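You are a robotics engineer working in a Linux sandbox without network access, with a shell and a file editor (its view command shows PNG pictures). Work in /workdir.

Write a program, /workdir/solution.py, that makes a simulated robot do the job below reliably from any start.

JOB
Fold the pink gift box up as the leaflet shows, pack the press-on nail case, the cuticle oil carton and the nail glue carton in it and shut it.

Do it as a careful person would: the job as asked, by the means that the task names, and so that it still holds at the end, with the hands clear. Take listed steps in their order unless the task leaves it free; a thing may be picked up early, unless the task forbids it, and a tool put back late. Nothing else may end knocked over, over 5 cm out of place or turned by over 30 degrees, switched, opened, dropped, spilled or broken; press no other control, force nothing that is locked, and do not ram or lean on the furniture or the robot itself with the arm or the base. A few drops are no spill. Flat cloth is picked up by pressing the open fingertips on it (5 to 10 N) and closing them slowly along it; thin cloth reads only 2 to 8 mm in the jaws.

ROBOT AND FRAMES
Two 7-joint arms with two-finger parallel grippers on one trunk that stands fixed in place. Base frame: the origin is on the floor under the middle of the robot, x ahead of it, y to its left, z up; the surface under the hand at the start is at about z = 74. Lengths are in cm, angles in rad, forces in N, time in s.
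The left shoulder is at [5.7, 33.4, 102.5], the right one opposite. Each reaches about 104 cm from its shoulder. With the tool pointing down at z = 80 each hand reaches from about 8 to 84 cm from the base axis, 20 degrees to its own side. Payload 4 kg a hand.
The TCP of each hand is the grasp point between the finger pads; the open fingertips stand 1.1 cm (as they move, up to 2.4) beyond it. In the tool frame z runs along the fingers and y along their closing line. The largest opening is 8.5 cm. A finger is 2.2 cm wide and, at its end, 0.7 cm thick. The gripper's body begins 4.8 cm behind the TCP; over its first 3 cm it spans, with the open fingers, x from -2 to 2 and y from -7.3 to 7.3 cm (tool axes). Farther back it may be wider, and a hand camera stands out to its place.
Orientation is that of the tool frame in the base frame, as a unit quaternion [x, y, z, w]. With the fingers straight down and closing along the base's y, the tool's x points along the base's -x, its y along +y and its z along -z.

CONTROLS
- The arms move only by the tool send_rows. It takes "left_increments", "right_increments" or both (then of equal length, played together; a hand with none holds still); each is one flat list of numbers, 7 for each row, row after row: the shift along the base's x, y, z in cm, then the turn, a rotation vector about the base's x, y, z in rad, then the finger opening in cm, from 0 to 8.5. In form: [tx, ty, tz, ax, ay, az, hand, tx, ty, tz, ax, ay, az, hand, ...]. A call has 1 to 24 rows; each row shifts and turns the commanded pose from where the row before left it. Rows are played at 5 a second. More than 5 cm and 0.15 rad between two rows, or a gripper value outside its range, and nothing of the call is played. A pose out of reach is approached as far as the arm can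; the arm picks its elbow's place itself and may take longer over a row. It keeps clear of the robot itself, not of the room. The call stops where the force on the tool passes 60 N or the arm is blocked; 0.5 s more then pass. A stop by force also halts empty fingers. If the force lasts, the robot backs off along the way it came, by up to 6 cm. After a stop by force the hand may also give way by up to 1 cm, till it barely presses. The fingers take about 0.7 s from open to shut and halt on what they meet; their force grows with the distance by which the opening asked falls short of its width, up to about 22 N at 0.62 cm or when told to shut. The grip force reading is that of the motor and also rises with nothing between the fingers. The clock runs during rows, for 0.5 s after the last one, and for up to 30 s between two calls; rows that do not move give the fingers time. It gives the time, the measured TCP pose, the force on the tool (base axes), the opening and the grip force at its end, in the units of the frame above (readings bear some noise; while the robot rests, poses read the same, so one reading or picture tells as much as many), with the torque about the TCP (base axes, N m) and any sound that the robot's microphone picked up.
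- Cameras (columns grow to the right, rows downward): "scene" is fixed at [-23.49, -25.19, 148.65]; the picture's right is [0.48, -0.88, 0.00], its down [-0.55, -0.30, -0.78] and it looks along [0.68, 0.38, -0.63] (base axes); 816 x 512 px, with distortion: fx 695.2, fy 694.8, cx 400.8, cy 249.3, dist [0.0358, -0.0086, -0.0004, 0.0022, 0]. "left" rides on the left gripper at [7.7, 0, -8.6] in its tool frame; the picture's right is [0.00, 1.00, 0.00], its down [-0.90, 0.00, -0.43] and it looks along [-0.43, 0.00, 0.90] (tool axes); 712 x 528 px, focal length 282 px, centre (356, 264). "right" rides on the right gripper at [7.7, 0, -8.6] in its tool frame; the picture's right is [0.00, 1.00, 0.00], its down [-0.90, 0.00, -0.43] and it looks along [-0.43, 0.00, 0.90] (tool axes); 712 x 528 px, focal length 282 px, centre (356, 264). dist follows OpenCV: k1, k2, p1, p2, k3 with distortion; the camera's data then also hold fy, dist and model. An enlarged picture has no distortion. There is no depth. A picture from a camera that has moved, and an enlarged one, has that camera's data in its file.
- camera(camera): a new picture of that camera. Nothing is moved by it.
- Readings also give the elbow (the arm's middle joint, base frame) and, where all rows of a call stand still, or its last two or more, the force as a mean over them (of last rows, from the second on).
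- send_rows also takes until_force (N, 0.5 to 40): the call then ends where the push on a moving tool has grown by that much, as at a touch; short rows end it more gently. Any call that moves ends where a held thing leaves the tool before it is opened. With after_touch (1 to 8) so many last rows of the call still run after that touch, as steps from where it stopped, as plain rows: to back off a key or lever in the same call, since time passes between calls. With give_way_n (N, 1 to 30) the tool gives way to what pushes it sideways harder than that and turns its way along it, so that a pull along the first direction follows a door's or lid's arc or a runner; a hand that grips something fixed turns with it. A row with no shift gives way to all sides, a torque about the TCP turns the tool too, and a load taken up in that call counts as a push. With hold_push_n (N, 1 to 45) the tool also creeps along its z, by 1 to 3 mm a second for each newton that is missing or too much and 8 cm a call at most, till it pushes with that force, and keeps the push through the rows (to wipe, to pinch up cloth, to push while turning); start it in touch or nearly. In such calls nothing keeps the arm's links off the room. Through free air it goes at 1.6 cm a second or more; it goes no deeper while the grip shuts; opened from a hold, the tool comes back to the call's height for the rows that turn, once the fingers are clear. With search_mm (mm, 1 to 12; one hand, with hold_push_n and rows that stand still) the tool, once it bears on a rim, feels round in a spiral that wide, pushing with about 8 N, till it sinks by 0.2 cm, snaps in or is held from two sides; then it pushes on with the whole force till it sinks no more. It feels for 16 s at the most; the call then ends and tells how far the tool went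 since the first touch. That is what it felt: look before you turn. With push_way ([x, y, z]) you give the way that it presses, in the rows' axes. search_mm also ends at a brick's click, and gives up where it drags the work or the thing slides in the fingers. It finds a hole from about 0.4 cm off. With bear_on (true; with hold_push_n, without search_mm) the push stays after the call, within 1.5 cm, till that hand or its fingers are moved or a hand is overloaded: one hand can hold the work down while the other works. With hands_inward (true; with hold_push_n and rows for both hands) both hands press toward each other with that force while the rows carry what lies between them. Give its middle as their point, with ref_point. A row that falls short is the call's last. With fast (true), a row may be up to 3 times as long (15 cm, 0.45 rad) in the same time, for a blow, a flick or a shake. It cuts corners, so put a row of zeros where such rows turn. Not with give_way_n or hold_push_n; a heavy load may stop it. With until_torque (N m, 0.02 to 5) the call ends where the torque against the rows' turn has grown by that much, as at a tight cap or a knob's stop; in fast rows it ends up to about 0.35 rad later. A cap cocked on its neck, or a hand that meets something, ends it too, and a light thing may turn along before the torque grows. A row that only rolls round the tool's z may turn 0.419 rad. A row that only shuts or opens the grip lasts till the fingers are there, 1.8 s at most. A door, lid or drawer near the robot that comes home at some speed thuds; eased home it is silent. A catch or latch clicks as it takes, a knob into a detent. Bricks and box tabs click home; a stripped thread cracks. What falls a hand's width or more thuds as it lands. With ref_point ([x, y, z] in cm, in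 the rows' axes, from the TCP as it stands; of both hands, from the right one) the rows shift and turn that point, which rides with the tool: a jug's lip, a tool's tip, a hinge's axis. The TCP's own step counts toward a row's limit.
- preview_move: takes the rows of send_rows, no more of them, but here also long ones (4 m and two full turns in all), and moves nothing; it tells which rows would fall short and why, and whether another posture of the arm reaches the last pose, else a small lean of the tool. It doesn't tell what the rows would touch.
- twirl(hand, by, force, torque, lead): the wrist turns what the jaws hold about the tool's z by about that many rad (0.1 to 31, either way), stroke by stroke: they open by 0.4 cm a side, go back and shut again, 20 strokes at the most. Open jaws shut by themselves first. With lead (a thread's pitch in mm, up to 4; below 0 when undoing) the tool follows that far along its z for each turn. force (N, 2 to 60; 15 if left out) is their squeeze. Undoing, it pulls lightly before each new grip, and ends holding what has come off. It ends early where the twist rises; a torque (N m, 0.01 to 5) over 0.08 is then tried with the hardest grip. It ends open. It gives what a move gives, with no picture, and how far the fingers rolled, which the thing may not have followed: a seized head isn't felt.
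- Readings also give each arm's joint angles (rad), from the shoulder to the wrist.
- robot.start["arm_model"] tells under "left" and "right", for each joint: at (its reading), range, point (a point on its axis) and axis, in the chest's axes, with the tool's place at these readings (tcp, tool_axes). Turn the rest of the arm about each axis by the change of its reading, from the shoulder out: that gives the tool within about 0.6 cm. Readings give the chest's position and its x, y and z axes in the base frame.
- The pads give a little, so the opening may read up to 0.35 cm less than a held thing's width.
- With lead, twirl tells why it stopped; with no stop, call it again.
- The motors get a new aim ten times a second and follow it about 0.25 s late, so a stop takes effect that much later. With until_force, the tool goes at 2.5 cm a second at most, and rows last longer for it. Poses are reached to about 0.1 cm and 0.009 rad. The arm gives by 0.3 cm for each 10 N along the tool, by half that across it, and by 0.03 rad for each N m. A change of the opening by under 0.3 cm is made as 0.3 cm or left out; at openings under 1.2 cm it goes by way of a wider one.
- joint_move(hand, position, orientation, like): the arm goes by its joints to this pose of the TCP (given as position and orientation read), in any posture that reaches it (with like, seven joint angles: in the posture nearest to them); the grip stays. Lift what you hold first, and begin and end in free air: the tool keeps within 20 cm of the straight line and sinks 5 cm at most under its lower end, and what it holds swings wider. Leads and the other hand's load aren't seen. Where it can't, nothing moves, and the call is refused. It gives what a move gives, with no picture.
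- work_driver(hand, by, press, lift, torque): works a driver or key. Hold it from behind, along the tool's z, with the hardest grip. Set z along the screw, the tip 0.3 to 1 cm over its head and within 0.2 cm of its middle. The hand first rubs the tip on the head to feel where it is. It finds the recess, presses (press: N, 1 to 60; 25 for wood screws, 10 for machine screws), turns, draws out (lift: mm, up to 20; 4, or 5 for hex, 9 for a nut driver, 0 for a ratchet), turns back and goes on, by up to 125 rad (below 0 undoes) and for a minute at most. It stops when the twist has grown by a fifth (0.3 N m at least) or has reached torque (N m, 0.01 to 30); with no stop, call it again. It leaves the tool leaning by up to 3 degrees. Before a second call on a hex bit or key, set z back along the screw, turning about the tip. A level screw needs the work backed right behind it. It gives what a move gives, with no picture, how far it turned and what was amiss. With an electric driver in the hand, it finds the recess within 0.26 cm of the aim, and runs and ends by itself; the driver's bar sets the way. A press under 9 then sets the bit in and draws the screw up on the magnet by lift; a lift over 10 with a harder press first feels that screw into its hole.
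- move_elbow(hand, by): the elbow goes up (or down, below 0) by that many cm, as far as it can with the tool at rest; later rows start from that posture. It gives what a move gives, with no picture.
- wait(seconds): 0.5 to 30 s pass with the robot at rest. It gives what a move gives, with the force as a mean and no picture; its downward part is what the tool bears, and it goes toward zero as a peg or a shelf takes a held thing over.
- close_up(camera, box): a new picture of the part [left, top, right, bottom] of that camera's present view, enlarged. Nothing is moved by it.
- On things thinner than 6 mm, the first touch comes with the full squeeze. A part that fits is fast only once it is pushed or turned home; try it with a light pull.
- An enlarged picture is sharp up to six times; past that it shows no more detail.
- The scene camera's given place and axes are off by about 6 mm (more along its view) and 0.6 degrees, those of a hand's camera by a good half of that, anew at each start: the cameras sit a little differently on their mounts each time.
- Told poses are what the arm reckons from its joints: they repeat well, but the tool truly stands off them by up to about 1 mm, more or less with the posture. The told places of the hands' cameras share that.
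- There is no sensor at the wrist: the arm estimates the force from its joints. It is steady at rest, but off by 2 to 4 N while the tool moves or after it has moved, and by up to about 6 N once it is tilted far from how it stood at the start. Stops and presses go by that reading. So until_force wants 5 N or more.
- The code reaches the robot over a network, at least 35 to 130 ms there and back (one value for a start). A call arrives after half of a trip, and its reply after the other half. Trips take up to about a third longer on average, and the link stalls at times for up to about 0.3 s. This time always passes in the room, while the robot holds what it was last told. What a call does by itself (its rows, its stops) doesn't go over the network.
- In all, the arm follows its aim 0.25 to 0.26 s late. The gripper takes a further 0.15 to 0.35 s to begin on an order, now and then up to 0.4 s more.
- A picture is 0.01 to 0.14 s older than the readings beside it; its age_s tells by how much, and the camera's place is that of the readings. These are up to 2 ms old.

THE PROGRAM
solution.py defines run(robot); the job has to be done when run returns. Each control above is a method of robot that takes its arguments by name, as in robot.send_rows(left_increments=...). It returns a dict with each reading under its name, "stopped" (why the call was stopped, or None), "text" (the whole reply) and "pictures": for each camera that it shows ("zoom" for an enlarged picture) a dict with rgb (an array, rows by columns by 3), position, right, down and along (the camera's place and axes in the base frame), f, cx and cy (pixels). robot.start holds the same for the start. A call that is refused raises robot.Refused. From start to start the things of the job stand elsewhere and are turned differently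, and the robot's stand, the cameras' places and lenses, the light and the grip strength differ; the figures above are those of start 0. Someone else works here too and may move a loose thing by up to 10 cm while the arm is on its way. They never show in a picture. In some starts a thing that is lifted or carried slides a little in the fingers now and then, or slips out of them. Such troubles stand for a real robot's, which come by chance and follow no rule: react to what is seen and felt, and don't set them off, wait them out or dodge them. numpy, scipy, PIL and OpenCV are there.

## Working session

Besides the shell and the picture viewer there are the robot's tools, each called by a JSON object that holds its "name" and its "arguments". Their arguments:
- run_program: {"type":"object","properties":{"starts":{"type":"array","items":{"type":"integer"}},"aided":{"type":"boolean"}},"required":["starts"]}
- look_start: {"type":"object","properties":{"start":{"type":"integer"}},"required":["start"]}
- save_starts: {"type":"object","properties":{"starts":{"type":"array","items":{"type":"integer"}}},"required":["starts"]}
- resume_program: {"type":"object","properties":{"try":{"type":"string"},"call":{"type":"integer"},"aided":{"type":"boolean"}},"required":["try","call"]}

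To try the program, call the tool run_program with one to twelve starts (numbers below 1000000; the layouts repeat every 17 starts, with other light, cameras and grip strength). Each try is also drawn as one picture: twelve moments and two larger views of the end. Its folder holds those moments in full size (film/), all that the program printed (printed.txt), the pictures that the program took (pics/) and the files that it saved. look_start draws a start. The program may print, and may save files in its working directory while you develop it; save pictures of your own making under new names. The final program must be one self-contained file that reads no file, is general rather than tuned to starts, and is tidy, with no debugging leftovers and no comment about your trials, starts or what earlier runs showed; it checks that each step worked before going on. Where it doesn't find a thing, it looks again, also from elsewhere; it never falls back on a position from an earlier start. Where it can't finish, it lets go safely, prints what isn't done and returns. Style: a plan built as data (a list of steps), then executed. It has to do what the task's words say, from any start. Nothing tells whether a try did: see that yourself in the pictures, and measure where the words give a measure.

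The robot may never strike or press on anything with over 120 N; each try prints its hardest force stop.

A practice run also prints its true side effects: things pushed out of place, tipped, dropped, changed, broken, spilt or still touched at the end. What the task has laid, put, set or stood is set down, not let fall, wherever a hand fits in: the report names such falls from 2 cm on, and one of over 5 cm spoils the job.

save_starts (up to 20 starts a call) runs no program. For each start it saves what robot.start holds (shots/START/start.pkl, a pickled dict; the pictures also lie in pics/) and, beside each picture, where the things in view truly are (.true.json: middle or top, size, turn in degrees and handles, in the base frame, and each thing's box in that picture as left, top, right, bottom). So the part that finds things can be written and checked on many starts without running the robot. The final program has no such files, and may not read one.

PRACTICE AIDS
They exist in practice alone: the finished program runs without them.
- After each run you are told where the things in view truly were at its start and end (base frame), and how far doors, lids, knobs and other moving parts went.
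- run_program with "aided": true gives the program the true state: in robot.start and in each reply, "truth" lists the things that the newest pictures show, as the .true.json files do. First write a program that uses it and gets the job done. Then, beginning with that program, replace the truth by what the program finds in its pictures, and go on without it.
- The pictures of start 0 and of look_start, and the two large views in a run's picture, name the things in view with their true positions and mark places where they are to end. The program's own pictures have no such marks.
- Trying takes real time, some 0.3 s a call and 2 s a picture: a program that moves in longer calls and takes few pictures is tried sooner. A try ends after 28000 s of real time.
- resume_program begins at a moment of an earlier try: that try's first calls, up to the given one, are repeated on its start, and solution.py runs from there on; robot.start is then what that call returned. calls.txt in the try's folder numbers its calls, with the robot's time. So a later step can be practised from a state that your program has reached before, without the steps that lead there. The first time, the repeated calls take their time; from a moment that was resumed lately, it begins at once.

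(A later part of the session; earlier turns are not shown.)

View /workdir/pics/s.png

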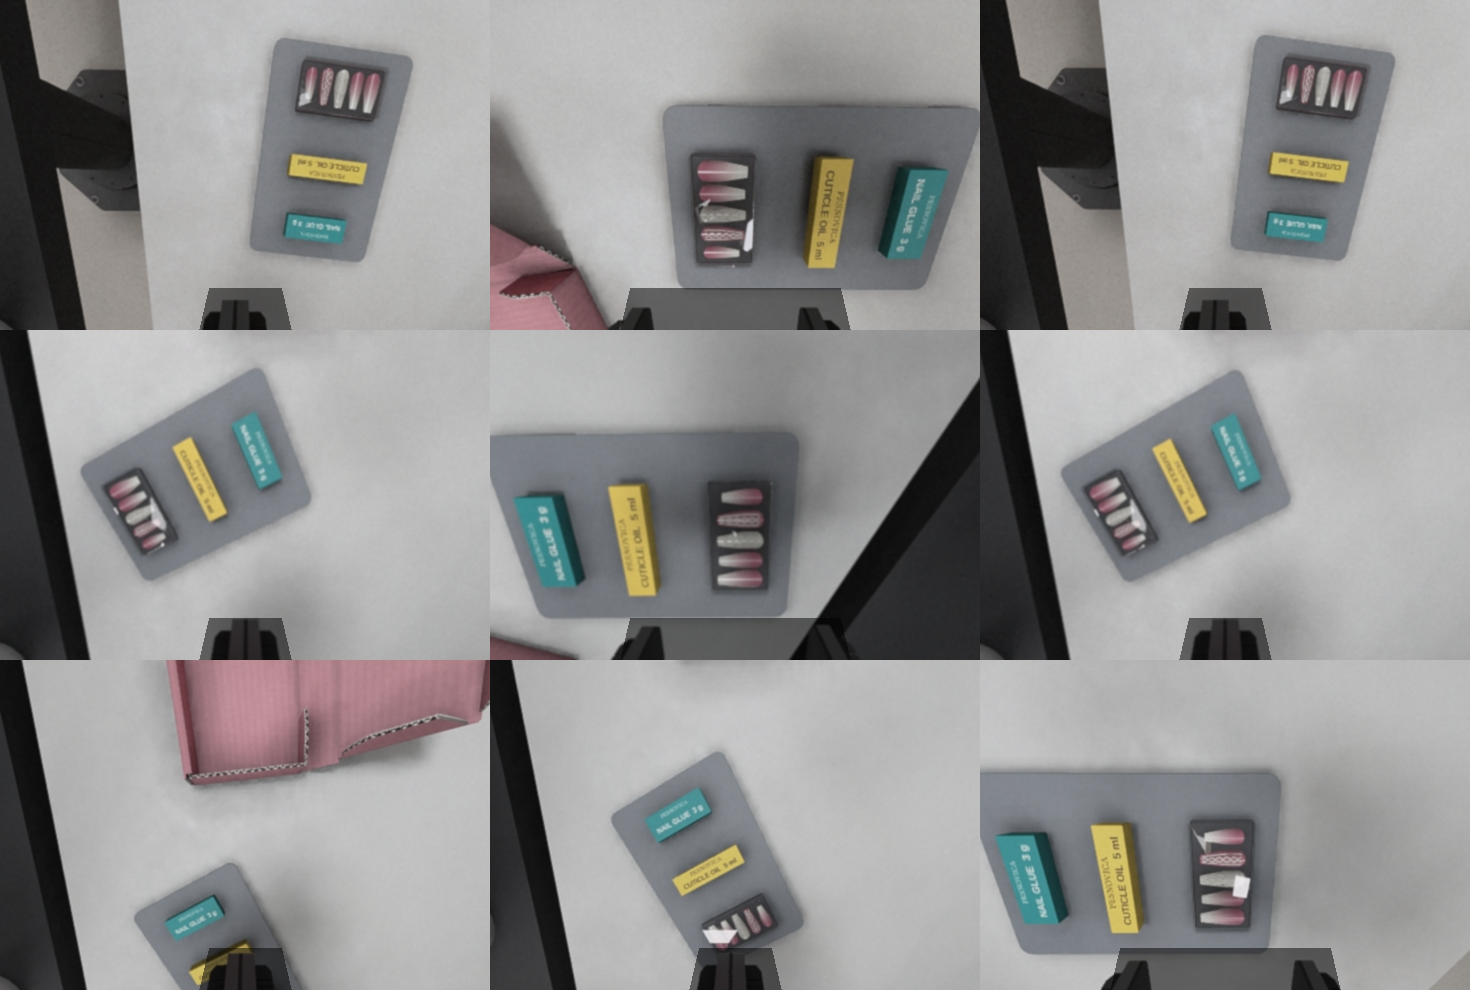

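```bash
cd /workdir; ls; wc -l src/*.py; cat src/a_base.py src/b_arms.py
```

```text
__pycache__
aided_tray.py
boxm.py
clear.py
data
debug.py
dev.py
dry.py
drypatch.py
geo.py
last.sh
lay.py
lg.sh
mk.sh
off.py
pics
proto.py
rect.py
runs
sheet.py
shots
solution.py
src
start0
t1.py
t2.py
t3.py
t4.py
t5.py
t6.py
t7.py
topview.py
  119 src/a_base.py
  126 src/b_arms.py
   68 src/c_model.py
  185 src/d_sight.py
  108 src/e_room.py
   22 src/f_stances.py
   99 src/g_job.py
  238 src/h_fold.py
   95 src/i_pack.py
   56 src/j_shut.py
   63 src/k_plan.py
 1179 total
"""Fold the pink mailer box as its leaflet shows, pack three things in it and shut it.

Lengths are in cm, angles in degrees and forces in N. The box frame lies on the table under the
middle of the box's floor, with x to the box's right and y toward its lid.
"""
import math
from collections import namedtuple
from contextlib import suppress

import cv2
import numpy as np
from scipy.optimize import least_squares, minimize
from scipy.spatial.transform import Rotation

LEFT, RIGHT = -1, 1
NAMES = {LEFT: "left", RIGHT: "right"}
TABLE = 74.0
CARD = 0.3
HALF_FINGER = 1.1


class Trouble(Exception):
    """A step did not go as it should."""


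class Slip(Trouble):
    """What lay between the fingers has left them."""


# ---------------------------------------------------------------- geometry

Pose = namedtuple("Pose", "point axes opening")


def sin(angle):
    return np.sin(np.radians(angle))


def cos(angle):
    return np.cos(np.radians(angle))


def wrap(angle, period=360):
    return (angle + period / 2) % period - period / 2


def heading(angle):
    return np.array([cos(angle), sin(angle), 0.0])


def about(axis, angle):
    """The rotation matrix of a turn about a unit vector."""
    x, y, z = axis
    cross = np.array([[0, -z, y], [z, 0, -x], [-y, x, 0]])
    return np.eye(3) + sin(angle) * cross + (1 - cos(angle)) * cross @ cross


def spin(angle):
    return about((0, 0, 1), angle)


def facing(camera, lean=0, toward=0):
    """Axes of a tool that points down, its camera on one side, its wrist leaning to a side."""
    return about(heading(toward + 90), lean) @ spin(camera) @ np.diag([1.0, -1.0, -1.0])


def pitched(axes, angle):
    """These axes with the wrist leant toward the box's front."""
    return about((1, 0, 0), angle) @ axes


def overhang(opening):
    """How far the fingertips stand beyond the TCP."""
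    return math.sqrt(5.72 ** 2 - (opening / 2 - 0.6) ** 2) - 3.31


def bearing(hand, x, y):
    """The direction and the distance of a place from a hand's shoulder."""
    dx, dy = x - 5.7, y + 33.4 * hand
    return np.degrees(np.arctan2(dy, dx)), np.hypot(dx, dy)


def wrist(pose):
    return pose.point - 30 * pose.axes[:, 2]


def roll(hand, pose):
    """How far the camera is turned from the direction in which the arm reaches out."""
    return wrap(math.degrees(math.atan2(pose.axes[1, 0], pose.axes[0, 0])) - bearing(hand, *wrist(pose)[:2])[0])


def outward(side):
    return 90 - 90 * side


class Frame(namedtuple("Frame", "x y yaw")):
    """A frame that lies on the table."""

    def to_base(self, points):
        return np.asarray(points, float) @ spin(self.yaw).T + (self.x, self.y, TABLE)

    def from_base(self, points):
        return (np.asarray(points, float) - (self.x, self.y, TABLE)) @ spin(self.yaw)

    def child(self, x, y, yaw=0):
        return Frame(*self.to_base((x, y, 0))[:2], self.yaw + yaw)

    def pose(self, tip, axes, opening=0.0, edge=0):
        """The pose with the fingertips at tip: their middle, or their edge on (1) or off (-1) the camera's side."""
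        axes = spin(self.yaw) @ axes
        return Pose(self.to_base(tip) - axes @ (edge * HALF_FINGER, 0, overhang(opening)), axes, opening)

    def tip(self, pose, edge=0):
        return self.from_base(pose.point + pose.axes @ (edge * HALF_FINGER, 0, overhang(pose.opening)))


BASE = Frame(0, 0, 0)


# ---------------------------------------------------------------- the arms

class Arms:
    """Plays paths of poses on the robot and keeps track of what it was told."""

    def __init__(self, robot):
        self.robot = robot
        self.reading = robot.start
        self.clicks = 0
        self.aim = {hand: self.measured(hand, min(8.5, max(0.0, self.width(hand)))) for hand in NAMES}

    def read(self, hand, what):
        return np.array(self.reading[f"{NAMES[hand]}_{what}"], float)

    def width(self, hand):
        return float(self.read(hand, "grip_width"))

    def force(self, hand):
        return self.read(hand, "wrist_force")

    def measured(self, hand, opening=None):
        axes = Rotation.from_quat(self.read(hand, "orientation")).as_matrix()
        return Pose(self.read(hand, "position"), axes, self.aim[hand].opening if opening is None else opening)

    def rows(self, paths, step, still):
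        rows = {hand: [] for hand in paths}
        for index in range(max(map(len, paths.values()))):
            legs = {}
            for hand, path in paths.items():
                start, end = self.aim[hand], path[min(index, len(path) - 1)]
                turn = Rotation.from_matrix(end.axes @ start.axes.T).as_rotvec()
                legs[hand] = np.r_[end.point - start.point, turn]
                self.aim[hand] = end
            count = math.ceil(max(max(np.linalg.norm(leg[:3]) / step, np.linalg.norm(leg[3:]) / 0.14, 0.5)
                                  for leg in legs.values()) - 1e-6)
            for hand, leg in legs.items():
                rows[hand] += [[*(leg / count), self.aim[hand].opening]] * count
        return {hand: np.array(rows[hand] + [[0] * 6 + [self.aim[hand].opening]] * still) for hand in paths}

    def play(self, paths, step=3.0, still=0, **options):
        """Moves the hands along their paths. Tells whether a touch that was asked for ended the move."""
        rows = self.rows(paths, step, still)
        for first in range(0, len(next(iter(rows.values()))), 24):
            part = {f"{NAMES[hand]}_increments": rows[hand][first:first + 24].ravel().tolist() for hand in rows}
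            self.reading = self.robot.send_rows(**part, **options)
            self.clicks += self.reading["text"].count("click")
            stop = self.reading["stopped"]
            if stop or "out of reach" in self.reading["text"]:
                self.aim.update({hand: self.measured(hand) for hand in rows})
                if stop and "left the tool" in stop:
                    raise Slip(stop)
                if stop and "until_force" in options:
                    return True
                raise Trouble(stop or "a pose was out of reach")
        return False

    def insist(self, poses, **options):
        """Goes to these poses even though card that is being folded slides off the fingers."""
        for _ in range(4):
            with suppress(Slip):
                return self.play({hand: [pose] for hand, pose in poses.items()}, **options)
        raise Trouble("the card keeps slipping")

    def move(self, hand, path, **options):
        return self.play({hand: path}, **options)

    def shift(self, hand, by=(0, 0, 0), opening=None, **options):
        aim = self.aim[hand]
        return self.move(hand, [Pose(aim.point + by, aim.axes, aim.opening if opening is None else opening)], **options)

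    def rise(self, hand, height, **options):
        """Goes straight up till the fingertips are that high over the table."""
        self.shift(hand, (0, 0, max(0.0, height - BASE.tip(self.aim[hand])[2])), **options)

    def feel(self, hand, pose, step=0.25):
        """Creeps toward a pose and tells whether something was met on the way."""
        return self.move(hand, [pose], step=step, until_force=6)

    def swing(self, hand, pose):
        """Goes through free air to a pose, the camera passing round by the front."""
        start = self.aim[hand]
        middle = (start.point + pose.point) / 2
        camera = bearing(hand, *middle[:2])[0] + (roll(hand, start) + roll(hand, pose)) / 2
        via = [Pose(middle, facing(camera), pose.opening)] if abs(roll(hand, start) - roll(hand, pose)) > 120 else []
        self.move(hand, via + [pose], step=4.5)

    def bear(self, hand, force):
        """Presses down, and keeps doing so till the hand is moved."""
        self.shift(hand, still=4, hold_push_n=force, bear_on=True, push_way=[0, 0, -1])
        self.aim[hand] = self.measured(hand)

    def let_go(self, hand):
        """Sets down and releases whatever the fingers hold."""
        if self.width(hand) > self.aim[hand].opening + 0.1:
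            aim = self.aim[hand]
            with suppress(Slip):
                self.feel(hand, aim._replace(point=aim.point - (0, 0, BASE.tip(aim)[2])), step=0.35)
            self.shift(hand, opening=min(8.5, self.width(hand) + 1), still=3)

    def wait(self, seconds):
        self.reading = self.robot.wait(seconds=seconds)

    def station(self, hand, pose):
        """Goes through free air to a pose, in a posture that leaves the wrist room to roll."""
        way = bearing(hand, *wrist(pose)[:2])[0]
        last = hand * math.radians(roll(hand, pose))
        elbow = np.interp(last, (-2.5, -1.9), (0.0, -0.3))
        like = [hand * math.radians(way) - elbow, 0.7, elbow, 1.5, -0.6 * elbow, 1.0, last + 0.8 * elbow]
        try:
            self.reading = self.robot.joint_move(
                hand=NAMES[hand], position=pose.point.tolist(), like=np.clip(like, -3, 3).tolist(),
                orientation=Rotation.from_matrix(pose.axes).as_quat().tolist())
        except self.robot.Refused:
            self.swing(hand, pose)
            return
        if self.reading["stopped"]:
            self.aim[hand] = self.measured(hand)
            raise Trouble(self.reading["stopped"])
        self.aim[hand] = pose._replace(opening=self.aim[hand].opening)
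        if pose.opening != self.aim[hand].opening:
            self.move(hand, [pose], still=2)

    def picture(self, hand):
        return self.robot.camera(camera=NAMES[hand])["pictures"][NAMES[hand]]
```

```bash
cd /workdir; cat src/c_model.py src/d_sight.py src/e_room.py src/f_stances.py
```

```text
# ---------------------------------------------------------------- the box and the things

Panel = namedtuple("Panel", "parent hinge out outline")


def blank():
    """The panels of the flat box: what each hangs on, where, which way it lies, and its outline."""
    def whole(half):
        return half + [(-x, y) for x, y in reversed(half)]

    panels = {
        "floor": Panel(None, (0, 0), 0, whole([(8.15, -6.15), (8.15, 6.15)])),
        "front wall": Panel("floor", (0, -6.15), -90, whole([(8.2, -10.46), (8.2, -6.15)])),
        "wall top": Panel("front wall", (0, -10.46), -90, whole([(7.8, -11.15), (7.8, -10.46)])),
        "inner wall": Panel("wall top", (0, -11.15), -90, whole(
            [(2.5, -15.22), (3.1, -15.52), (5.8, -15.52), (6.4, -15.22), (7.55, -15.22), (7.8, -11.15)])),
        "back wall": Panel("floor", (0, 6.15), 90, whole([(8.2, 6.15), (8.2, 10.44)])),
        "lid": Panel("back wall", (0, 10.44), 90, whole([(7.7, 10.44), (7.7, 21.72)])),
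        "flap": Panel("lid", (0, 21.72), 90, whole([(7.2, 21.72), (6.05, 25.2)])),
    }
    for side, name in NAMES.items():
        def mirrored(outline):
            return [(side * x, y) for x, y in outline[::side]]

        wall, out = f"{name} side", outward(side)
        panels[wall] = Panel("floor", (side * 8.15, 0), out,
                             mirrored([(8.15, -5.8), (12.42, -5.8), (12.42, 5.8), (8.15, 5.8)]))
        panels[f"{name} front ear"] = Panel(wall, (0, -5.8), -90, mirrored(
            [(8.45, -5.8), (8.45, -11.38), (11.2, -11.38), (12.22, -9.35), (12.22, -5.8)]))
        panels[f"{name} back ear"] = Panel(wall, (0, 5.8), 90, mirrored(
            [(8.45, 5.8), (12.22, 5.8), (12.22, 8.8), (11.2, 10.8), (8.45, 10.8)]))
        panels[f"{name} wing"] = Panel("lid", (side * 7.7, 0), out, mirrored(
            [(7.7, 11.0), (8.9, 11.55), (9.8, 12.5), (11.2, 14.9), (11.2, 19.7), (7.7, 21.1)]))
    return panels


PANELS = blank()


class Box(namedtuple("Box", "frame angles base")):
    """Where the box is, how far its creases are folded and which panel lies on the table."""

    def folded(self, angles):
        return self._replace(angles={**self.angles, **angles})

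    def placings(self):
        """For each panel, the turn and the shift that take it from the flat blank to the base frame."""
        placed = {}
        for name, panel in PANELS.items():
            turn, shift = placed.get(panel.parent, (np.eye(3), np.zeros(3)))
            hinge = np.array([*panel.hinge, CARD / 2])
            fold = about(heading(panel.out - 90), self.angles.get(name, 0))
            placed[name] = turn @ fold, turn @ (hinge - fold @ hinge) + shift
        turn, shift = placed[self.base]
        turn = spin(self.frame.yaw) @ turn.T
        origin = self.frame.to_base((0, 0, 0)) - turn @ shift
        return {name: (turn @ own, turn @ offset + origin) for name, (own, offset) in placed.items()}

    def faces(self, eye):
        """The corners of each panel's face that looks toward the eye, counter-clockwise as seen from there."""
        faces = []
        for name, (turn, shift) in self.placings().items():
            inside = (eye - shift) @ turn[:, 2] > CARD / 2
            outline = PANELS[name].outline[::1 if inside else -1]
            faces.append(np.c_[outline, np.full(len(outline), CARD * inside)] @ turn.T + shift)
        return faces


# ---------------------------------------------------------------- seeing

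class Camera:
    """How a hand's camera sits off its told place: a shift and a turn in its own axes."""

    def __init__(self):
        self.error = np.zeros(6)


class View:
    """A picture from a hand's camera, with the robot's own parts masked out."""

    def __init__(self, camera, picture, arms, hand):
        self.camera = camera
        self.told = np.array(picture["position"]), np.array([picture[axis] for axis in ("right", "down", "along")]).T
        self.focal, self.centre = picture["f"], np.array([picture["cx"], picture["cy"]]) - 0.5
        rgb = cv2.GaussianBlur(picture["rgb"].astype(np.float32), (0, 0), 0.8)
        self.seen = self.unhidden(rgb.shape[:2], arms, hand)
        pixels = rgb[self.seen]
        self.rgb = rgb / np.median(pixels[pixels[:, 1] >= np.percentile(pixels[:, 1], 75)], axis=0)
        red, green, blue = np.moveaxis(self.rgb + 0.04, 2, 0)
        self.redness = (red - green) / (red + green)
        self.yellowness = (green - blue) / (green + blue)
        self.greenness = -self.redness
        self.darkness = (1 - self.rgb.max(axis=2)) * (self.greenness < 0.15)
        self.pink = self.seen & (self.redness > 0.055) & (self.yellowness < 0.1)

    def unhidden(self, shape, arms, hand):
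        hidden = np.zeros(shape, np.uint8)
        half = 11 * arms.aim[hand].opening
        own = [(half + 36, 25), (half + 50, 85), (half + 90, 88), (356, 260), (356, 270)]
        own += [(-column, row) for column, row in reversed(own)]
        cv2.fillPoly(hidden, [np.int32(own + self.centre)], 1)
        point, axes, _ = arms.measured(-hand)
        chain = [(*(point + axes @ place), radius) for place, radius in (
            ((0, 0, 1.5), 2.2), ((0, 0, -2), 4), ((0, 0, -7), 7.5), ((7, 0, -10), 4.5), ((3, 0, -15), 7), ((0, 0, -31), 6.5))]
        chain = np.array(chain + [(*arms.read(-hand, "elbow"), 7)])
        balls = np.vstack([np.linspace(a, b, 8) for a, b in zip(chain, chain[1:])])
        for ball in balls:
            depth = (ball[:3] - self.eye) @ self.axes[:, 2]
            if depth > ball[3]:
                hull = self.project(ball[:3] + ball[3] * BALL)
                cv2.fillConvexPoly(hidden, cv2.convexHull(np.int32(hull)), 1)
        return hidden == 0

    @property
    def eye(self):
        return self.told[0] + self.told[1] @ self.camera.error[:3]

    @property
    def axes(self):
        return self.told[1] @ Rotation.from_rotvec(self.camera.error[3:], degrees=True).as_matrix()

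    def project(self, points):
        local = (points - self.eye) @ self.axes
        return np.clip(self.centre + self.focal * local[..., :2] / np.maximum(local[..., 2:], 0.5), -5000, 5000)

    def on_plane(self, pixels, height):
        """Where the rays through these pixels meet the plane at that height over the table."""
        rays = np.c_[(pixels - self.centre) / self.focal, np.ones(len(pixels))] @ self.axes.T
        return self.eye + rays * (TABLE + height - self.eye[2]) / np.minimum(rays[:, 2:], -0.05)

    def outlines(self, shape):
        faces = shape.faces(self.eye)
        return np.split(self.project(np.vstack(faces)), np.cumsum([len(face) for face in faces[:-1]]))

    def silhouette(self, shape):
        mask = np.zeros(self.seen.shape, np.uint8)
        for outline in self.outlines(shape):
            cv2.fillPoly(mask, [np.int32(outline * 16)], 1, shift=4)
        return mask


BALL = np.array([cos(up) * heading(way) + (0, 0, sin(up)) for way in range(0, 360, 30) for up in range(-75, 76, 30)])


def sample(image, pixels):
    pixels = pixels.astype(np.float32)
    return cv2.remap(image.astype(np.float32), pixels[..., 0], pixels[..., 1], cv2.INTER_LINEAR)


def rim(view, box, reach):
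    """Pairs points of the box's silhouette with the nearby end of the pink.

    Returns the weights that mix the faces' corners into those points, the pixels found,
    the silhouette's normals there and how many points were looked for."""
    outlines = view.outlines(box)
    corners = np.vstack(outlines)
    mix, normals, first = [], [], 0
    for outline in outlines:
        for start in range(first, first + len(outline)):
            end = first + (start + 1 - first) % len(outline)
            along = corners[end] - corners[start]
            length = np.linalg.norm(along)
            for share in np.arange(3, min(length, 700) - 2, 4) / max(length, 1):
                weights = np.zeros(len(corners))
                weights[[start, end]] = 1 - share, share
                mix.append(weights)
                normals.append((-along[1] / length, along[0] / length))
        first += len(outline)
    mix, normals = np.array(mix), np.array(normals)
    steps = np.arange(-reach - 3, reach + 3.1, 0.5)
    lines = (mix @ corners)[:, None] + steps[:, None] * normals[:, None]
    clear = sample(view.silhouette(box), lines)[:, steps > 1.4].max(axis=1) < 0.5
    keep = clear & (sample(view.seen, lines).min(axis=1) > 0.9)
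    if not keep.any():
        return mix[keep], normals[keep], normals[keep], 0
    mix, normals = mix[keep], normals[keep]
    profile = sample(view.rgb[..., 0] - view.rgb[..., 1], lines[keep])
    fall = profile[:, :-6] - profile[:, 6:]
    best = 3 + np.argmax(fall[:, 3:-3], axis=1)
    window = best[:, None] + np.arange(-3, 4)
    weight = np.maximum(np.take_along_axis(fall, window, 1), 1e-6) ** 2
    offset = (weight * steps[window + 3]).sum(axis=1) / weight.sum(axis=1)
    found = mix @ corners + offset[:, None] * normals
    inner, outer = (sample(view.redness, (found + way * normals)[:, None])[:, 0] for way in (-2.5, 2.5))
    good = (inner > 0.06) & (outer < 0.5 * inner)
    return mix[good], found[good], normals[good], len(good)


def fit(box, views, creases=(), cameras=()):
    """Fits the box's place, these creases and these cameras' errors to the rim of the pink.

    Returns the box and the share of its rim that agrees with the pictures."""
    def varied(values):
        for index, camera in enumerate(cameras):
            camera.error = values[3 + len(creases):][6 * index:6 * index + 6]
        return box._replace(frame=Frame(*values[:3])).folded(dict(zip(creases, values[3:])))

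    def misses(values):
        shape = varied(values)
        return np.concatenate([((mix @ np.vstack(view.outlines(shape)) - found) * normals).sum(axis=1)
                               for view, (mix, found, normals, _) in zip(views, pairs)])

    values = np.r_[box.frame, [box.angles[name] for name in creases], *(camera.error for camera in cameras)]
    prior = np.r_[values[:3 + len(creases)], np.zeros(6 * len(cameras))]
    spread = np.r_[[3, 3, 10], [8] * len(creases), [0.15] * 6 * len(cameras)]
    for reach in (14, 7, 3, 3):
        pairs = [rim(view, varied(values), reach) for view in views]
        values = least_squares(lambda v: np.r_[misses(v), (v - prior) / spread], values,
                               loss="cauchy", f_scale=reach / 4, max_nfev=12, diff_step=1e-4).x
    return varied(values), np.sum(np.abs(misses(values)) < 2) / max(40, sum(pair[3] for pair in pairs))


def largest(mask):
    """The pixels of the largest patch of a mask."""
    count, labels, stats, _ = cv2.connectedComponentsWithStats(mask.astype(np.uint8))
    return np.argwhere(labels == 1 + np.argmax(stats[1:, 4]))[:, ::-1] if count > 1 else np.empty((0, 2))


def settle(cost, place, tries):
    """The place (x, y, yaw) near this one at which the cost is least."""
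    simplex = place + np.vstack([np.zeros(3), np.diag([2, 2, 8])])
    return minimize(cost, place, method="Nelder-Mead", options={"initial_simplex": simplex, "maxfev": tries}).x


def mismatch(box, views):
    """How many pixels are either pink or in the box's silhouette, but not both."""
    return sum(np.count_nonzero((view.silhouette(box) > 0) & view.seen ^ view.pink) for view in views)


def scan(box, views, creases):
    """The box with each of these creases at the rough angle that covers the pink best."""
    for name in 2 * list(creases):
        now = box.angles[name]
        box = min((box.folded({name: angle}) for angle in (now, *range(-30, 121, 10))),
                  key=lambda other: mismatch(other, views) + abs(other.angles[name] - now))
    return box


def search(box, views):
    """The place at which the box, folded as it is, covers the pink best."""
    def cost(place):
        return mismatch(box._replace(frame=Frame(*place)), views)

    view, patch = max(((view, largest(view.pink)) for view in views), key=lambda pair: len(pair[1]))
    if len(patch) < 500:
        return box
    middle = view.on_plane(patch, 1).mean(axis=0)
    offset = box.frame.from_base(np.vstack(box.faces(view.eye))).mean(axis=0)
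    starts = np.array([[*(middle - spin(yaw) @ offset)[:2], yaw] for yaw in range(-180, 180, 15)])
    results = [settle(cost, min(sector, key=cost), 50) for sector in np.split(starts, 6)]
    return box._replace(frame=Frame(*settle(cost, min(results, key=cost), 60)))


# ---------------------------------------------------------------- finding room on the table

Stance = namedtuple("Stance", "hand x y camera lean toward", defaults=(0, 0))


def disc(radius):
    return cv2.getStructuringElement(cv2.MORPH_ELLIPSE, (2 * radius + 1,) * 2)


def without_specks(mask, area):
    _, labels, stats, _ = cv2.connectedComponentsWithStats(np.uint8(mask))
    return (mask > 0) & (stats[labels, cv2.CC_STAT_AREA] > area)


def carried(places, points):
    """The base frame's x and y of these points of the box frame, for each place (x, y, yaw) of the box."""
    x, y, yaw = np.atleast_2d(places).T[..., None]
    across, along = np.atleast_2d(points).T[:2]
    return x + across * cos(yaw) - along * sin(yaw), y + across * sin(yaw) + along * cos(yaw)


def excess(amount):
    return (np.maximum(amount, 0) ** 2).sum(axis=1)


def footprint(box):
    """Points of the box frame on the edges of the box as it stands."""
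    faces = [box.frame.from_base(face) for face in box.faces(box.frame.to_base((0, 0, 100)))]
    points = np.vstack([np.linspace(face, np.roll(face, 1, axis=0), 12).reshape(-1, 3) for face in faces])
    return points[np.unique(np.rint(points[:, :2] / 1.5), axis=0, return_index=True)[1]]


class Room:
    """A map of the table: how far each place is from other things, from tall ones and from the near edge."""

    CORNER, CELL, SIZE = np.array([0.0, -60.0]), 0.5, (200, 280)

    def __init__(self, views, box):
        grid = np.moveaxis(np.indices(self.SIZE), 0, 2) * self.CELL + self.CORNER
        cells = BASE.to_base(np.dstack([grid, np.zeros(self.SIZE)]))
        seen, edges, drawings = (np.zeros(self.SIZE, bool) for _ in range(3))
        for view in views:
            others = cv2.erode(np.uint8(view.seen), disc(3)) > cv2.dilate(view.silhouette(box), disc(5))
            slope = np.hypot(*np.gradient(cv2.GaussianBlur(np.log(view.rgb[..., 1] + 0.1), (0, 0), 1)))
            pixels = view.project(cells)
            seen |= sample(view.seen, pixels) > 0.5
            edges |= sample(others & (slope > 0.02), pixels) > 0.5
            drawings |= sample(others & view.pink, pixels) > 0.5
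        ahead = grid[:, 0, 0]
        lines = cv2.dilate(np.uint8(edges), disc(1))[:, 60:200].mean(axis=1) > 0.7
        self.near_edge = ahead[lines & (ahead < box.frame.x - 5)].max(initial=15)
        tall = without_specks(cv2.dilate(np.uint8(drawings), disc(4)), 1200)
        tall = np.maximum.accumulate(tall, axis=0)
        taken = tall | without_specks(edges, 12) | ~seen & (ahead > box.frame.x)[:, None]
        self.from_tall = self.distances(tall)
        self.from_any = self.distances(taken & (ahead > self.near_edge + 0.5)[:, None])

    def distances(self, taken):
        inside, outside = (cv2.distanceTransform(np.uint8(mask), cv2.DIST_L2, 5) for mask in (taken, ~taken))
        return self.CELL * (outside - inside)

    def at(self, distances, x, y):
        row, column = (np.clip(np.rint((along - corner) / self.CELL), 0, size - 1).astype(int)
                       for along, corner, size in zip((x, y), self.CORNER, self.SIZE))
        return distances[row, column]

    def awkwardness(self, places, stances):
        """For each place of the box, how badly the hands lack room or reach for these stances."""
        places = np.atleast_2d(places)
        cost = np.zeros(len(places))
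        for hand, x, y, camera, lean, toward in stances:
            axes = facing(camera, lean, toward)
            tip, body, neck, joint = ((x, y, 0) + axes @ part for part in ((0, 0, 0), (2.2, 0, -13), (0, 0, -26), (0, 0, -33)))
            spot = carried(places, tip)
            cost += 4 * excess(1.8 - self.at(self.from_any, *spot)) + 4 * excess(self.near_edge + 1.5 - spot[0])
            cost += excess(9.5 - self.at(self.from_tall, *carried(places, body)))
            cost += excess(6 - self.at(self.from_tall, *carried(places, neck)))
            way, distance = bearing(hand, *carried(places, joint))
            cost += excess(distance - 68) + excess(28 - distance)
            cost += excess((np.abs(wrap(places[:, 2:] + camera - way)) - 135) / 6)
        return cost

    def best_place(self, box, stances):
        """The place for the box that suits these stances; its own place if that does well enough."""
        places = np.mgrid[30:55, -5:31, -115:-59:5].reshape(3, -1).T
        places = np.vstack([box.frame, places])
        x, y = carried(places, footprint(box))
        cost = self.awkwardness(places, stances) + excess(0.5 - self.at(self.from_any, x, y))
        cost += excess((places[:, 2:] + 85) / 15) + excess(-(places[:, 2:] + 85) / 15) + excess((38 - places[:, :1]) / 4)
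        cost[1:] += 1.5 + 0.05 * np.linalg.norm(places[1:, :2] - box.frame[:2], axis=1)
        return Frame(*places[np.argmin(cost)].astype(float))

    def route(self, box, goal):
        """Places along which the box slides to the goal: straight, or turning at a place where there is room."""
        start, goal = np.array(box.frame), np.array(goal)
        goal[2] = start[2] + wrap(goal[2] - start[2])
        routes = [np.linspace(start, goal, 30)]
        for x, y in np.mgrid[26:56:1.5, -8:32:1.5].reshape(2, -1).T:
            corners = start, (x, y, start[2]), (x, y, goal[2]), goal
            routes.append(np.vstack([np.linspace(a, b, count) for a, b, count in zip(corners, corners[1:], (8, 14, 8))]))
        routes = np.array(routes)
        x, y = carried(routes.reshape(-1, 3), footprint(box))
        cost = (excess(0.5 - self.at(self.from_any, x, y)) + excess(self.near_edge - 8 - x)).reshape(-1, 30).mean(axis=1)
        cost += 0.02 * np.linalg.norm(np.diff(routes[..., :2], axis=1), axis=2).sum(axis=1)
        cost[1:] += 0.1
        return [Frame(*place) for place in routes[np.argmin(cost)]]


def holding(hand, y=0.0, x=3.3):
    return Stance(hand, x * hand, y, outward(hand), 25, outward(hand))


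def side_stances(hand):
    """A hand at the edge of the side wall next to it, and the other one holding the floor down."""
    return [Stance(hand, 14.4 * hand, 0, outward(-hand)), Stance(-hand, -2.8 * hand, 0, 90, 15, outward(-hand))]


TRAY_STANCES = [
    *side_stances(LEFT), *side_stances(RIGHT), holding(LEFT), holding(RIGHT),
    *(Stance(hand, 11.5 * hand, y, outward(-hand), 12, outward(hand)) for hand in NAMES for y in (-9.5, 9.5)),
    Stance(RIGHT, 0.5, -17.2, 90), Stance(RIGHT, 4.5, -13, 180, 25, -45), Stance(LEFT, -4.3, -5, 180, 18, 180),
]
FLAP_HOLDER = Stance(RIGHT, 0.5, 13.5, 0, 25, -20)
LID_STANCES = [
    *(Stance(hand, 13.2 * hand, 17.3, outward(-hand)) for hand in NAMES), holding(LEFT, 17.3), holding(RIGHT, 17.3),
    Stance(LEFT, 0, -8.4, 90), Stance(LEFT, 0, 27.2, 90), FLAP_HOLDER,
    Stance(RIGHT, 10.5, 3, 90, 12, 90), Stance(RIGHT, -4, 0, 90),
]
```

```bash
cd /workdir; cat src/g_job.py src/h_fold.py
```

```text
# ---------------------------------------------------------------- keeping track of the work

class Job:
    """The robot and what it knows of the box and the room."""

    def __init__(self, robot):
        self.arms = Arms(robot)
        self.cameras = {hand: Camera() for hand in NAMES}
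        self.box = Box(Frame(45, 15, -90), {}, "floor")
        self.room = None
        self.holder = RIGHT
        self.views = []

    def view(self, hand):
        return View(self.cameras[hand], self.arms.picture(hand), self.arms, hand)

    def place_hands(self, poses):
        """Stations both hands, first the one that makes way for the other."""
        leftward = poses[LEFT].point[1] > self.arms.aim[LEFT].point[1]
        for hand in (LEFT, RIGHT) if leftward else (RIGHT, LEFT):
            self.arms.station(hand, poses[hand])

    def lookout(self, hand):
        """The pose from which a hand's camera sees the whole box."""
        corners = np.vstack(self.box.faces(self.box.frame.to_base((0, 0, 100))))
        x, y, _ = (corners.min(axis=0) + corners.max(axis=0)) / 2
        return Frame(min(x, 56), y, -90).pose((13.5 * hand, 0, 22), facing(outward(-hand), 20, outward(hand)))

    def retire(self, hand):
        """Takes a hand up and out to its lookout."""
        arms, lookout = self.arms, self.lookout(hand)
        arms.rise(hand, 10)
        arms.move(hand, [arms.aim[hand]._replace(point=lookout.point, opening=0.0)], step=4.5)
        arms.station(hand, lookout)

    def withdraw(self):
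        """Takes both hands to their lookouts, last the one that holds the box down."""
        for hand in -self.holder, self.holder:
            aim, lookout = self.arms.aim[hand], self.lookout(hand)
            if math.dist(aim.point, lookout.point) > 3 or abs(roll(hand, aim) - roll(hand, lookout)) > 10:
                self.arms.let_go(hand)
                self.retire(hand)

    def come(self, hand, pose):
        """Brings a hand from its lookout to a pose over the work."""
        self.arms.swing(hand, self.arms.aim[hand]._replace(axes=pose.axes, opening=pose.opening))
        self.arms.move(hand, [pose], step=4.5)

    def survey(self):
        """Finds the box and maps the table round it."""
        self.arms.play({hand: [Pose(np.r_[aim.point[:2], TABLE + 40], aim.axes, 0.0)]
                        for hand, aim in self.arms.aim.items()}, step=4.5)
        self.place_hands({hand: BASE.pose((40, 3 - 17 * hand, 40), facing(180)) for hand in NAMES})
        views = [self.view(hand) for hand in NAMES]
        self.box = search(self.box, views)
        self.place_hands({LEFT: BASE.pose((50, max(18, self.box.frame.y + 6), 34), facing(0)),
                          RIGHT: BASE.pose((46, -4, 34), facing(0))})
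        views += [self.view(hand) for hand in NAMES]
        self.box = fit(search(self.box, views), views)[0]
        self.place_hands({hand: self.lookout(hand) for hand in NAMES})
        views += [self.view(hand) for hand in NAMES]
        self.box, quality = fit(fit(self.box, views)[0], views, cameras=list(self.cameras.values()))
        if quality < 0.8:
            raise Trouble("the box is not to be seen")
        self.room = Room(views[:4], self.box)

    def look(self, hoped, creases):
        """Tells from the lookouts whether the box is as hoped or as before, and measures it and these creases."""
        self.views = [self.view(hand) for hand in NAMES]
        before = self.box.folded({name: self.box.angles.get(name, 0) for name in creases})
        guesses = [hoped] if hoped == before else [hoped, before]
        for place in (lambda box: box, lambda box: search(box, self.views)):
            box = min((fit(place(guess), self.views)[0] for guess in guesses), key=lambda box: mismatch(box, self.views))
            box, quality = fit(scan(box, self.views, creases), self.views, creases)
            if quality > 0.55:
                self.box = box
                return
        raise Trouble("the box does not look as it should")

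    def hold(self, frame, stance, height=CARD):
        """Presses a hand on the box, then makes sure that the box lies where it was seen."""
        hand, x, y, *axes = stance
        self.holder = hand
        self.come(hand, frame.pose((x, y, height + 7), facing(*axes)))
        self.arms.move(hand, [frame.pose((x, y, height + 5), facing(*axes))])
        met = self.arms.feel(hand, frame.pose((x, y, height - 1.2), facing(*axes)), step=0.4)
        if not met or frame.tip(self.arms.measured(hand))[2] > height + 1.2:
            raise Trouble("the box is not under the hand")
        self.arms.bear(hand, 25)
        self.confirm(-hand)

    def confirm(self, hand):
        """Makes sure with one hand's camera that the box lies where it was last seen."""
        box, quality = fit(self.box, [self.view(hand)])
        if quality < 0.5 or math.dist(box.frame[:2], self.box.frame[:2]) > 0.8:
            raise Trouble("the box has moved")
        self.box = box


# ---------------------------------------------------------------- folding

def upright(frame):
    """The box frame, turned half round if that puts its right on the robot's right."""
    return frame if sin(frame.yaw) < 0 else frame.child(0, 0, 180)


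def lift_edge(job, hand, crease, length, edge):
    """Presses the side of the fingertips against a flat panel's edge and wipes it up off the table."""
    arms, axes = job.arms, facing(90 + 90 * edge)

    def at(out, up):
        return crease.pose((out, 0, up), axes, edge=edge)

    job.come(hand, at(length + 0.9, 7))
    for _ in range(4):
        arms.move(hand, [at(length + 0.9, 3), at(length + 0.9, 1)])
        arms.feel(hand, at(length + 0.9, -1))
        table = crease.tip(arms.measured(hand))[2]
        if table > 0.45:
            raise Trouble("something lies by the panel's edge")
        arms.feel(hand, at(length - 1.5, table + 0.02), step=0.2)
        reach, before = crease.tip(arms.measured(hand), edge)[0], arms.force(hand)
        arc = [at(reach * cos(angle) - np.interp(angle, (0, 20, 50), (0.9, 1.1, 0.7)),
                  table + reach * sin(angle) * (1 - 0.003 * angle)) for angle in (0, *range(0, 49, 4))]
        arms.move(hand, [at(reach - 0.45, table)] + arc)
        if (arms.force(hand) - before) @ heading(crease.yaw) > 4:
            return
    raise Trouble("the panel's edge does not lift")


def fold_up(job, hand, panel, crease, length, top, edge=1):
    """Raises a panel and folds it over so far that it springs back to where it belongs."""
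    radius = 0.7 * length

    def at(angle):
        axes = facing(90 + 90 * edge, np.interp(angle, (50, 110), (0, 15 * (edge > 0))), 0)
        return crease.pose((radius * cos(angle) + 0.15 * sin(angle), 0, 0.15 + radius * sin(angle) - 0.15 * cos(angle)),
                           axes, edge=edge)

    def outside(up):
        return crease.pose((length + 0.9, 0, up), facing(90 + 90 * edge), edge=edge)

    if job.box.angles.get(panel, 0) < 30:
        lift_edge(job, hand, crease, length, edge)
    else:
        job.come(hand, outside(7))
        job.arms.move(hand, [outside(1), at(25), at(55)])
    job.arms.move(hand, [at(90)], step=0.4)
    job.arms.move(hand, [at(angle) for angle in np.linspace(95, top, 2 + int((top - 95) / 12))], still=2)
    job.arms.wait(3)
    job.arms.move(hand, [at(angle) for angle in np.linspace(top, 75, 6)] + [outside(8)])


def fold_side(job, side):
    hand = side if upright(job.box.frame) is job.box.frame else -side
    job.hold(upright(job.box.frame), side_stances(hand)[1])
    fold_up(job, hand, f"{NAMES[side]} side", job.box.frame.child(8.15 * side, 0, outward(side)), 4.27, 165)


def grip_wall(arms, hand, pose):
    """Lowers the open fingers round a side wall and shuts them."""
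    if not arms.feel(hand, pose, step=0.5):
        arms.shift(hand, opening=0.0, still=4)
        if arms.width(hand) > 0.08:
            return
    raise Trouble("the side wall is not between the fingers")


def has_room(job, side, stances):
    return math.dist(job.room.best_place(job.box, stances), job.box.frame) < 2.5


def slide(job, side, stances):
    """Takes the box by a raised side wall and slides it to where the hands have room for these stances."""
    if has_room(job, side, stances):
        return
    arms, route = job.arms, job.room.route(job.box, job.room.best_place(job.box, stances))
    job.holder = RIGHT

    def grip(frame, camera, up=2.0, opening=0.0):
        return frame.pose((8.2 * side, 0, up), facing(camera), opening)

    camera = min((90, -90), key=lambda camera: max(abs(roll(LEFT, grip(frame, camera))) for frame in route))
    arms.move(RIGHT, [BASE.pose((42, min(frame.y for frame in route) - 36, 22), arms.aim[RIGHT].axes)], step=4.5)
    job.come(LEFT, grip(route[0], camera, 7, 4))
    grip_wall(arms, LEFT, grip(route[0], camera, 2.3, 4))
    arms.move(LEFT, [grip(frame, camera) for frame in route[1:]], step=1.5)
    job.box = job.box._replace(frame=Frame(*route[-1]))
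    arms.shift(LEFT, opening=3.0, still=3)


def fold_ears(job, hand):
    """Swings both ears of a side wall inward, then sets that wall upright again."""
    arms, axes = job.arms, facing(outward(-hand), 12, outward(hand))
    job.hold(job.box.frame, holding(-hand))

    def at(end, angle, gap=0.0, up=1.6):
        along, normal = np.array([-sin(angle), end * cos(angle)]), np.array([cos(angle), end * sin(angle)])
        finger = 1.1 * abs(normal[0]) + 1.27 * abs(normal[1]) - min(0.15 * normal[0], 0.57 * normal[0])
        x, y = (8.25, 5.8 * end) + 3.3 * along + (0.15 + finger + gap) * normal
        return job.box.frame.pose((hand * x, y, up), axes)

    def beside(x, up):
        return job.box.frame.pose((hand * x, 0, up), axes, edge=1)

    job.come(hand, at(-1, -40, 1, 7.6))
    for end, name in (-1, "front"), (1, "back"):
        start = min(-40, job.box.angles[f"{NAMES[hand]} {name} ear"] - 8)
        inward = [at(end, angle) for angle in np.linspace(start, 160, 18)]
        arms.move(hand, [at(end, start, 1, 7.6), at(end, start, 1)] + inward, still=2)
        arms.wait(3)
        arms.move(hand, [at(end, angle) for angle in np.linspace(160, 70, 6)] + [at(end, 65, 1), at(end, 65, 1, 7.6)])
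    arms.move(hand, [beside(10.5, 8), beside(10.5, 2.8), beside(7.9, 2.8)], step=1.5)
    arms.wait(2)
    arms.move(hand, [beside(10.5, 2.8)])


def on_inner_wall(raised, bent, along):
    """The y and z of a point on the inner wall's outer face, the front wall raised and the inner wall bent from it."""
    def way(angle):
        return np.array([-cos(angle), sin(angle)])

    return (np.array([-6.15, 0.15]) + 4.31 * way(raised) + 0.69 * way(raised + bent / 2)
            + along * way(raised + bent) + 0.15 * way(raised + bent - 90))


def raise_front_wall(job):
    """Lifts the front strip by its edge, bends it along the wall's top and stands the wall up."""
    job.hold(job.box.frame, holding(LEFT, 3, 1))

    def at(y, z, lean=20):
        return job.box.frame.pose((0.8, y, z), pitched(facing(90), lean), edge=1)

    if job.box.angles.get("front wall", 0) < 12:
        lift_edge(job, RIGHT, job.box.frame.child(0.8, -11.15, -90), 4.07, 1)
    else:
        job.come(RIGHT, at(-16.5, 9, 0))
        job.arms.move(RIGHT, [at(-16.5, 1, 0), at(-13.3, 1.5, 0)])
    job.arms.move(RIGHT, [at(-12.6, 3.25, 0), at(-12, 3.55, 0), at(-11.2, 3.8, 0)], step=0.4)
    job.arms.move(RIGHT, [at(*on_inner_wall(raised, 70, 2.6)) for raised in (15, 30, 45, 60, 75, 87)], step=0.6)
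    job.arms.wait(2)
    job.arms.move(RIGHT, [at(*on_inner_wall(70, 65, 2.6)), at(*on_inner_wall(45, 50, 2.6)), at(-14, 8)])


def lock_front_wall(job):
    """Rolls the inner wall over the ears, pinches the double wall and presses its tabs into the floor."""
    arms = job.arms
    job.hold(job.box.frame, holding(LEFT, 2.5, 1.5))
    frame, axes = job.box.frame, facing(180, 25, 0)

    def jaws(y, z, opening, lean=0):
        tip = (4.3, y - opening / 2 * cos(lean), z - opening / 2 * sin(lean))
        return frame.pose(tip, pitched(axes, lean), opening)

    def rolling(raised, bent, opening, lean):
        y, z = on_inner_wall(raised, bent, 3.4)
        return jaws(y - 0.5 * np.clip((200 - raised - bent) / 50, 0, 1), z, opening, lean)

    def tucking(bent, lean):
        y, z = on_inner_wall(90, bent, 3.3)
        return jaws(y, z, (y + 6.3) / cos(lean), lean)

    def helper(y, z, opening):
        return frame.pose((-4.3, y, z), facing(180, 18, 180), opening)

    def presser(z):
        return frame.pose((4.1, -5.75, z), axes)

    job.come(RIGHT, jaws(-14, 9, 6, 15))
    arms.move(RIGHT, [jaws(-14, 5.5, 6, 15)], still=2)
    arms.move(RIGHT, [rolling(*stage) for stage in (
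        (30, 40, 6, 15), (45, 50, 6, 15), (60, 55, 6, 20), (75, 65, 6, 22), (88, 75, 6, 22), (90, 90, 5.5, 22))], step=0.6)
    for pose in rolling(90, 105, 4.8, 20), tucking(120, 14), tucking(135, 6), tucking(147, 0), tucking(158, 0):
        arms.insist({RIGHT: pose}, step=0.6, still=1)
    arms.insist({RIGHT: jaws(-4.7, 1.5, 1.6)}, still=2)
    arms.rise(LEFT, 7)
    arms.move(LEFT, [frame.pose((-8, -2, 10), facing(180, 18, 180), 6), helper(-4.7, 7, 6), helper(-4.7, 0.85, 6)])
    arms.insist({LEFT: helper(-4.6, 0.85, 3.8)})
    arms.insist({LEFT: helper(-5.1, 0.85, 2.4)}, still=2)
    arms.insist({LEFT: helper(-5.8, 0.85, 0), RIGHT: jaws(-5.8, 1.5, 0)}, still=5)
    arms.insist({RIGHT: jaws(-4.3, 1.5, 3)}, still=2)
    arms.move(RIGHT, [jaws(-4.3, 7, 3)])
    arms.move(RIGHT, [presser(7), presser(6)], still=3)
    arms.feel(RIGHT, presser(3.6))
    arms.shift(LEFT, opening=1.25, still=2)
    arms.shift(RIGHT, (0, 0, -1.4), still=3)
    arms.shift(LEFT, opening=0.0, still=3)
    arms.wait(2)
    arms.shift(LEFT, opening=3.0, still=3)


def tabs_are_home(job):
    return job.arms.clicks >= 2


def crease_back_wall(job):
    """Holds the lid flat and tips the tray up over the back wall's crease."""
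    job.hold(job.box.frame, holding(RIGHT, 18, 1))

    def at(tilt, into=0.3, up=0.0):
        tip = np.array([-0.8, 6.15, 0.15 + up]) + pitched(np.array([0, into - 12.45, 3.0]), -tilt)
        return job.box.frame.pose(tip, pitched(facing(90), 10 - tilt / 4.5), edge=1)

    start = job.box.angles.get("back wall", 0) * (job.box.base == "back wall")
    job.come(LEFT, at(start, -1, 6))
    job.arms.move(LEFT, [at(start, -1), at(start)])
    job.arms.move(LEFT, [at(tilt) for tilt in np.linspace(start + 5, 92, 18)], step=1.2)
    job.arms.wait(3)
    job.arms.move(LEFT, [at(tilt) for tilt in np.linspace(92, 50, 8)] + [at(45, -2), at(45, -2, 3)], step=1.5)


def fold_wing(job, hand):
    job.hold(job.box.frame, holding(-hand, 17.3, 2.5))
    fold_up(job, hand, f"{NAMES[hand]} wing", job.box.frame.child(7.7 * hand, 17.3, outward(hand)), 3.5, 166)


def fold_flap(job):
    job.hold(job.box.frame, FLAP_HOLDER)
    fold_up(job, LEFT, "flap", job.box.frame.child(-0.3, 21.72, 90), 3.48, 104, edge=-1)


def set_tray_down(job):
    """Takes the tipped tray by its side wall and lays it flat, which raises the back wall and the lid."""
    arms, tipped = job.arms, job.box.angles["back wall"]

    def at(tilt, opening, back=0.0):
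        axes = pitched(facing(90), 32 - tilt)
        tip = np.array([0, 6.15, 0.15]) + pitched(np.array([8.15, -5.6, 1.9]), -tilt) - back * axes[:, 2]
        return job.box.frame.pose(tip, axes, opening)

    job.come(RIGHT, at(tipped, 4, 7))
    grip_wall(arms, RIGHT, at(tipped, 4, 0.3))
    arms.move(RIGHT, [at(tilt, 0) for tilt in np.linspace(tipped, 0, 8)])
    arms.shift(RIGHT, opening=3.0, still=3)
    arms.move(RIGHT, [at(0, 3, 8)])
```

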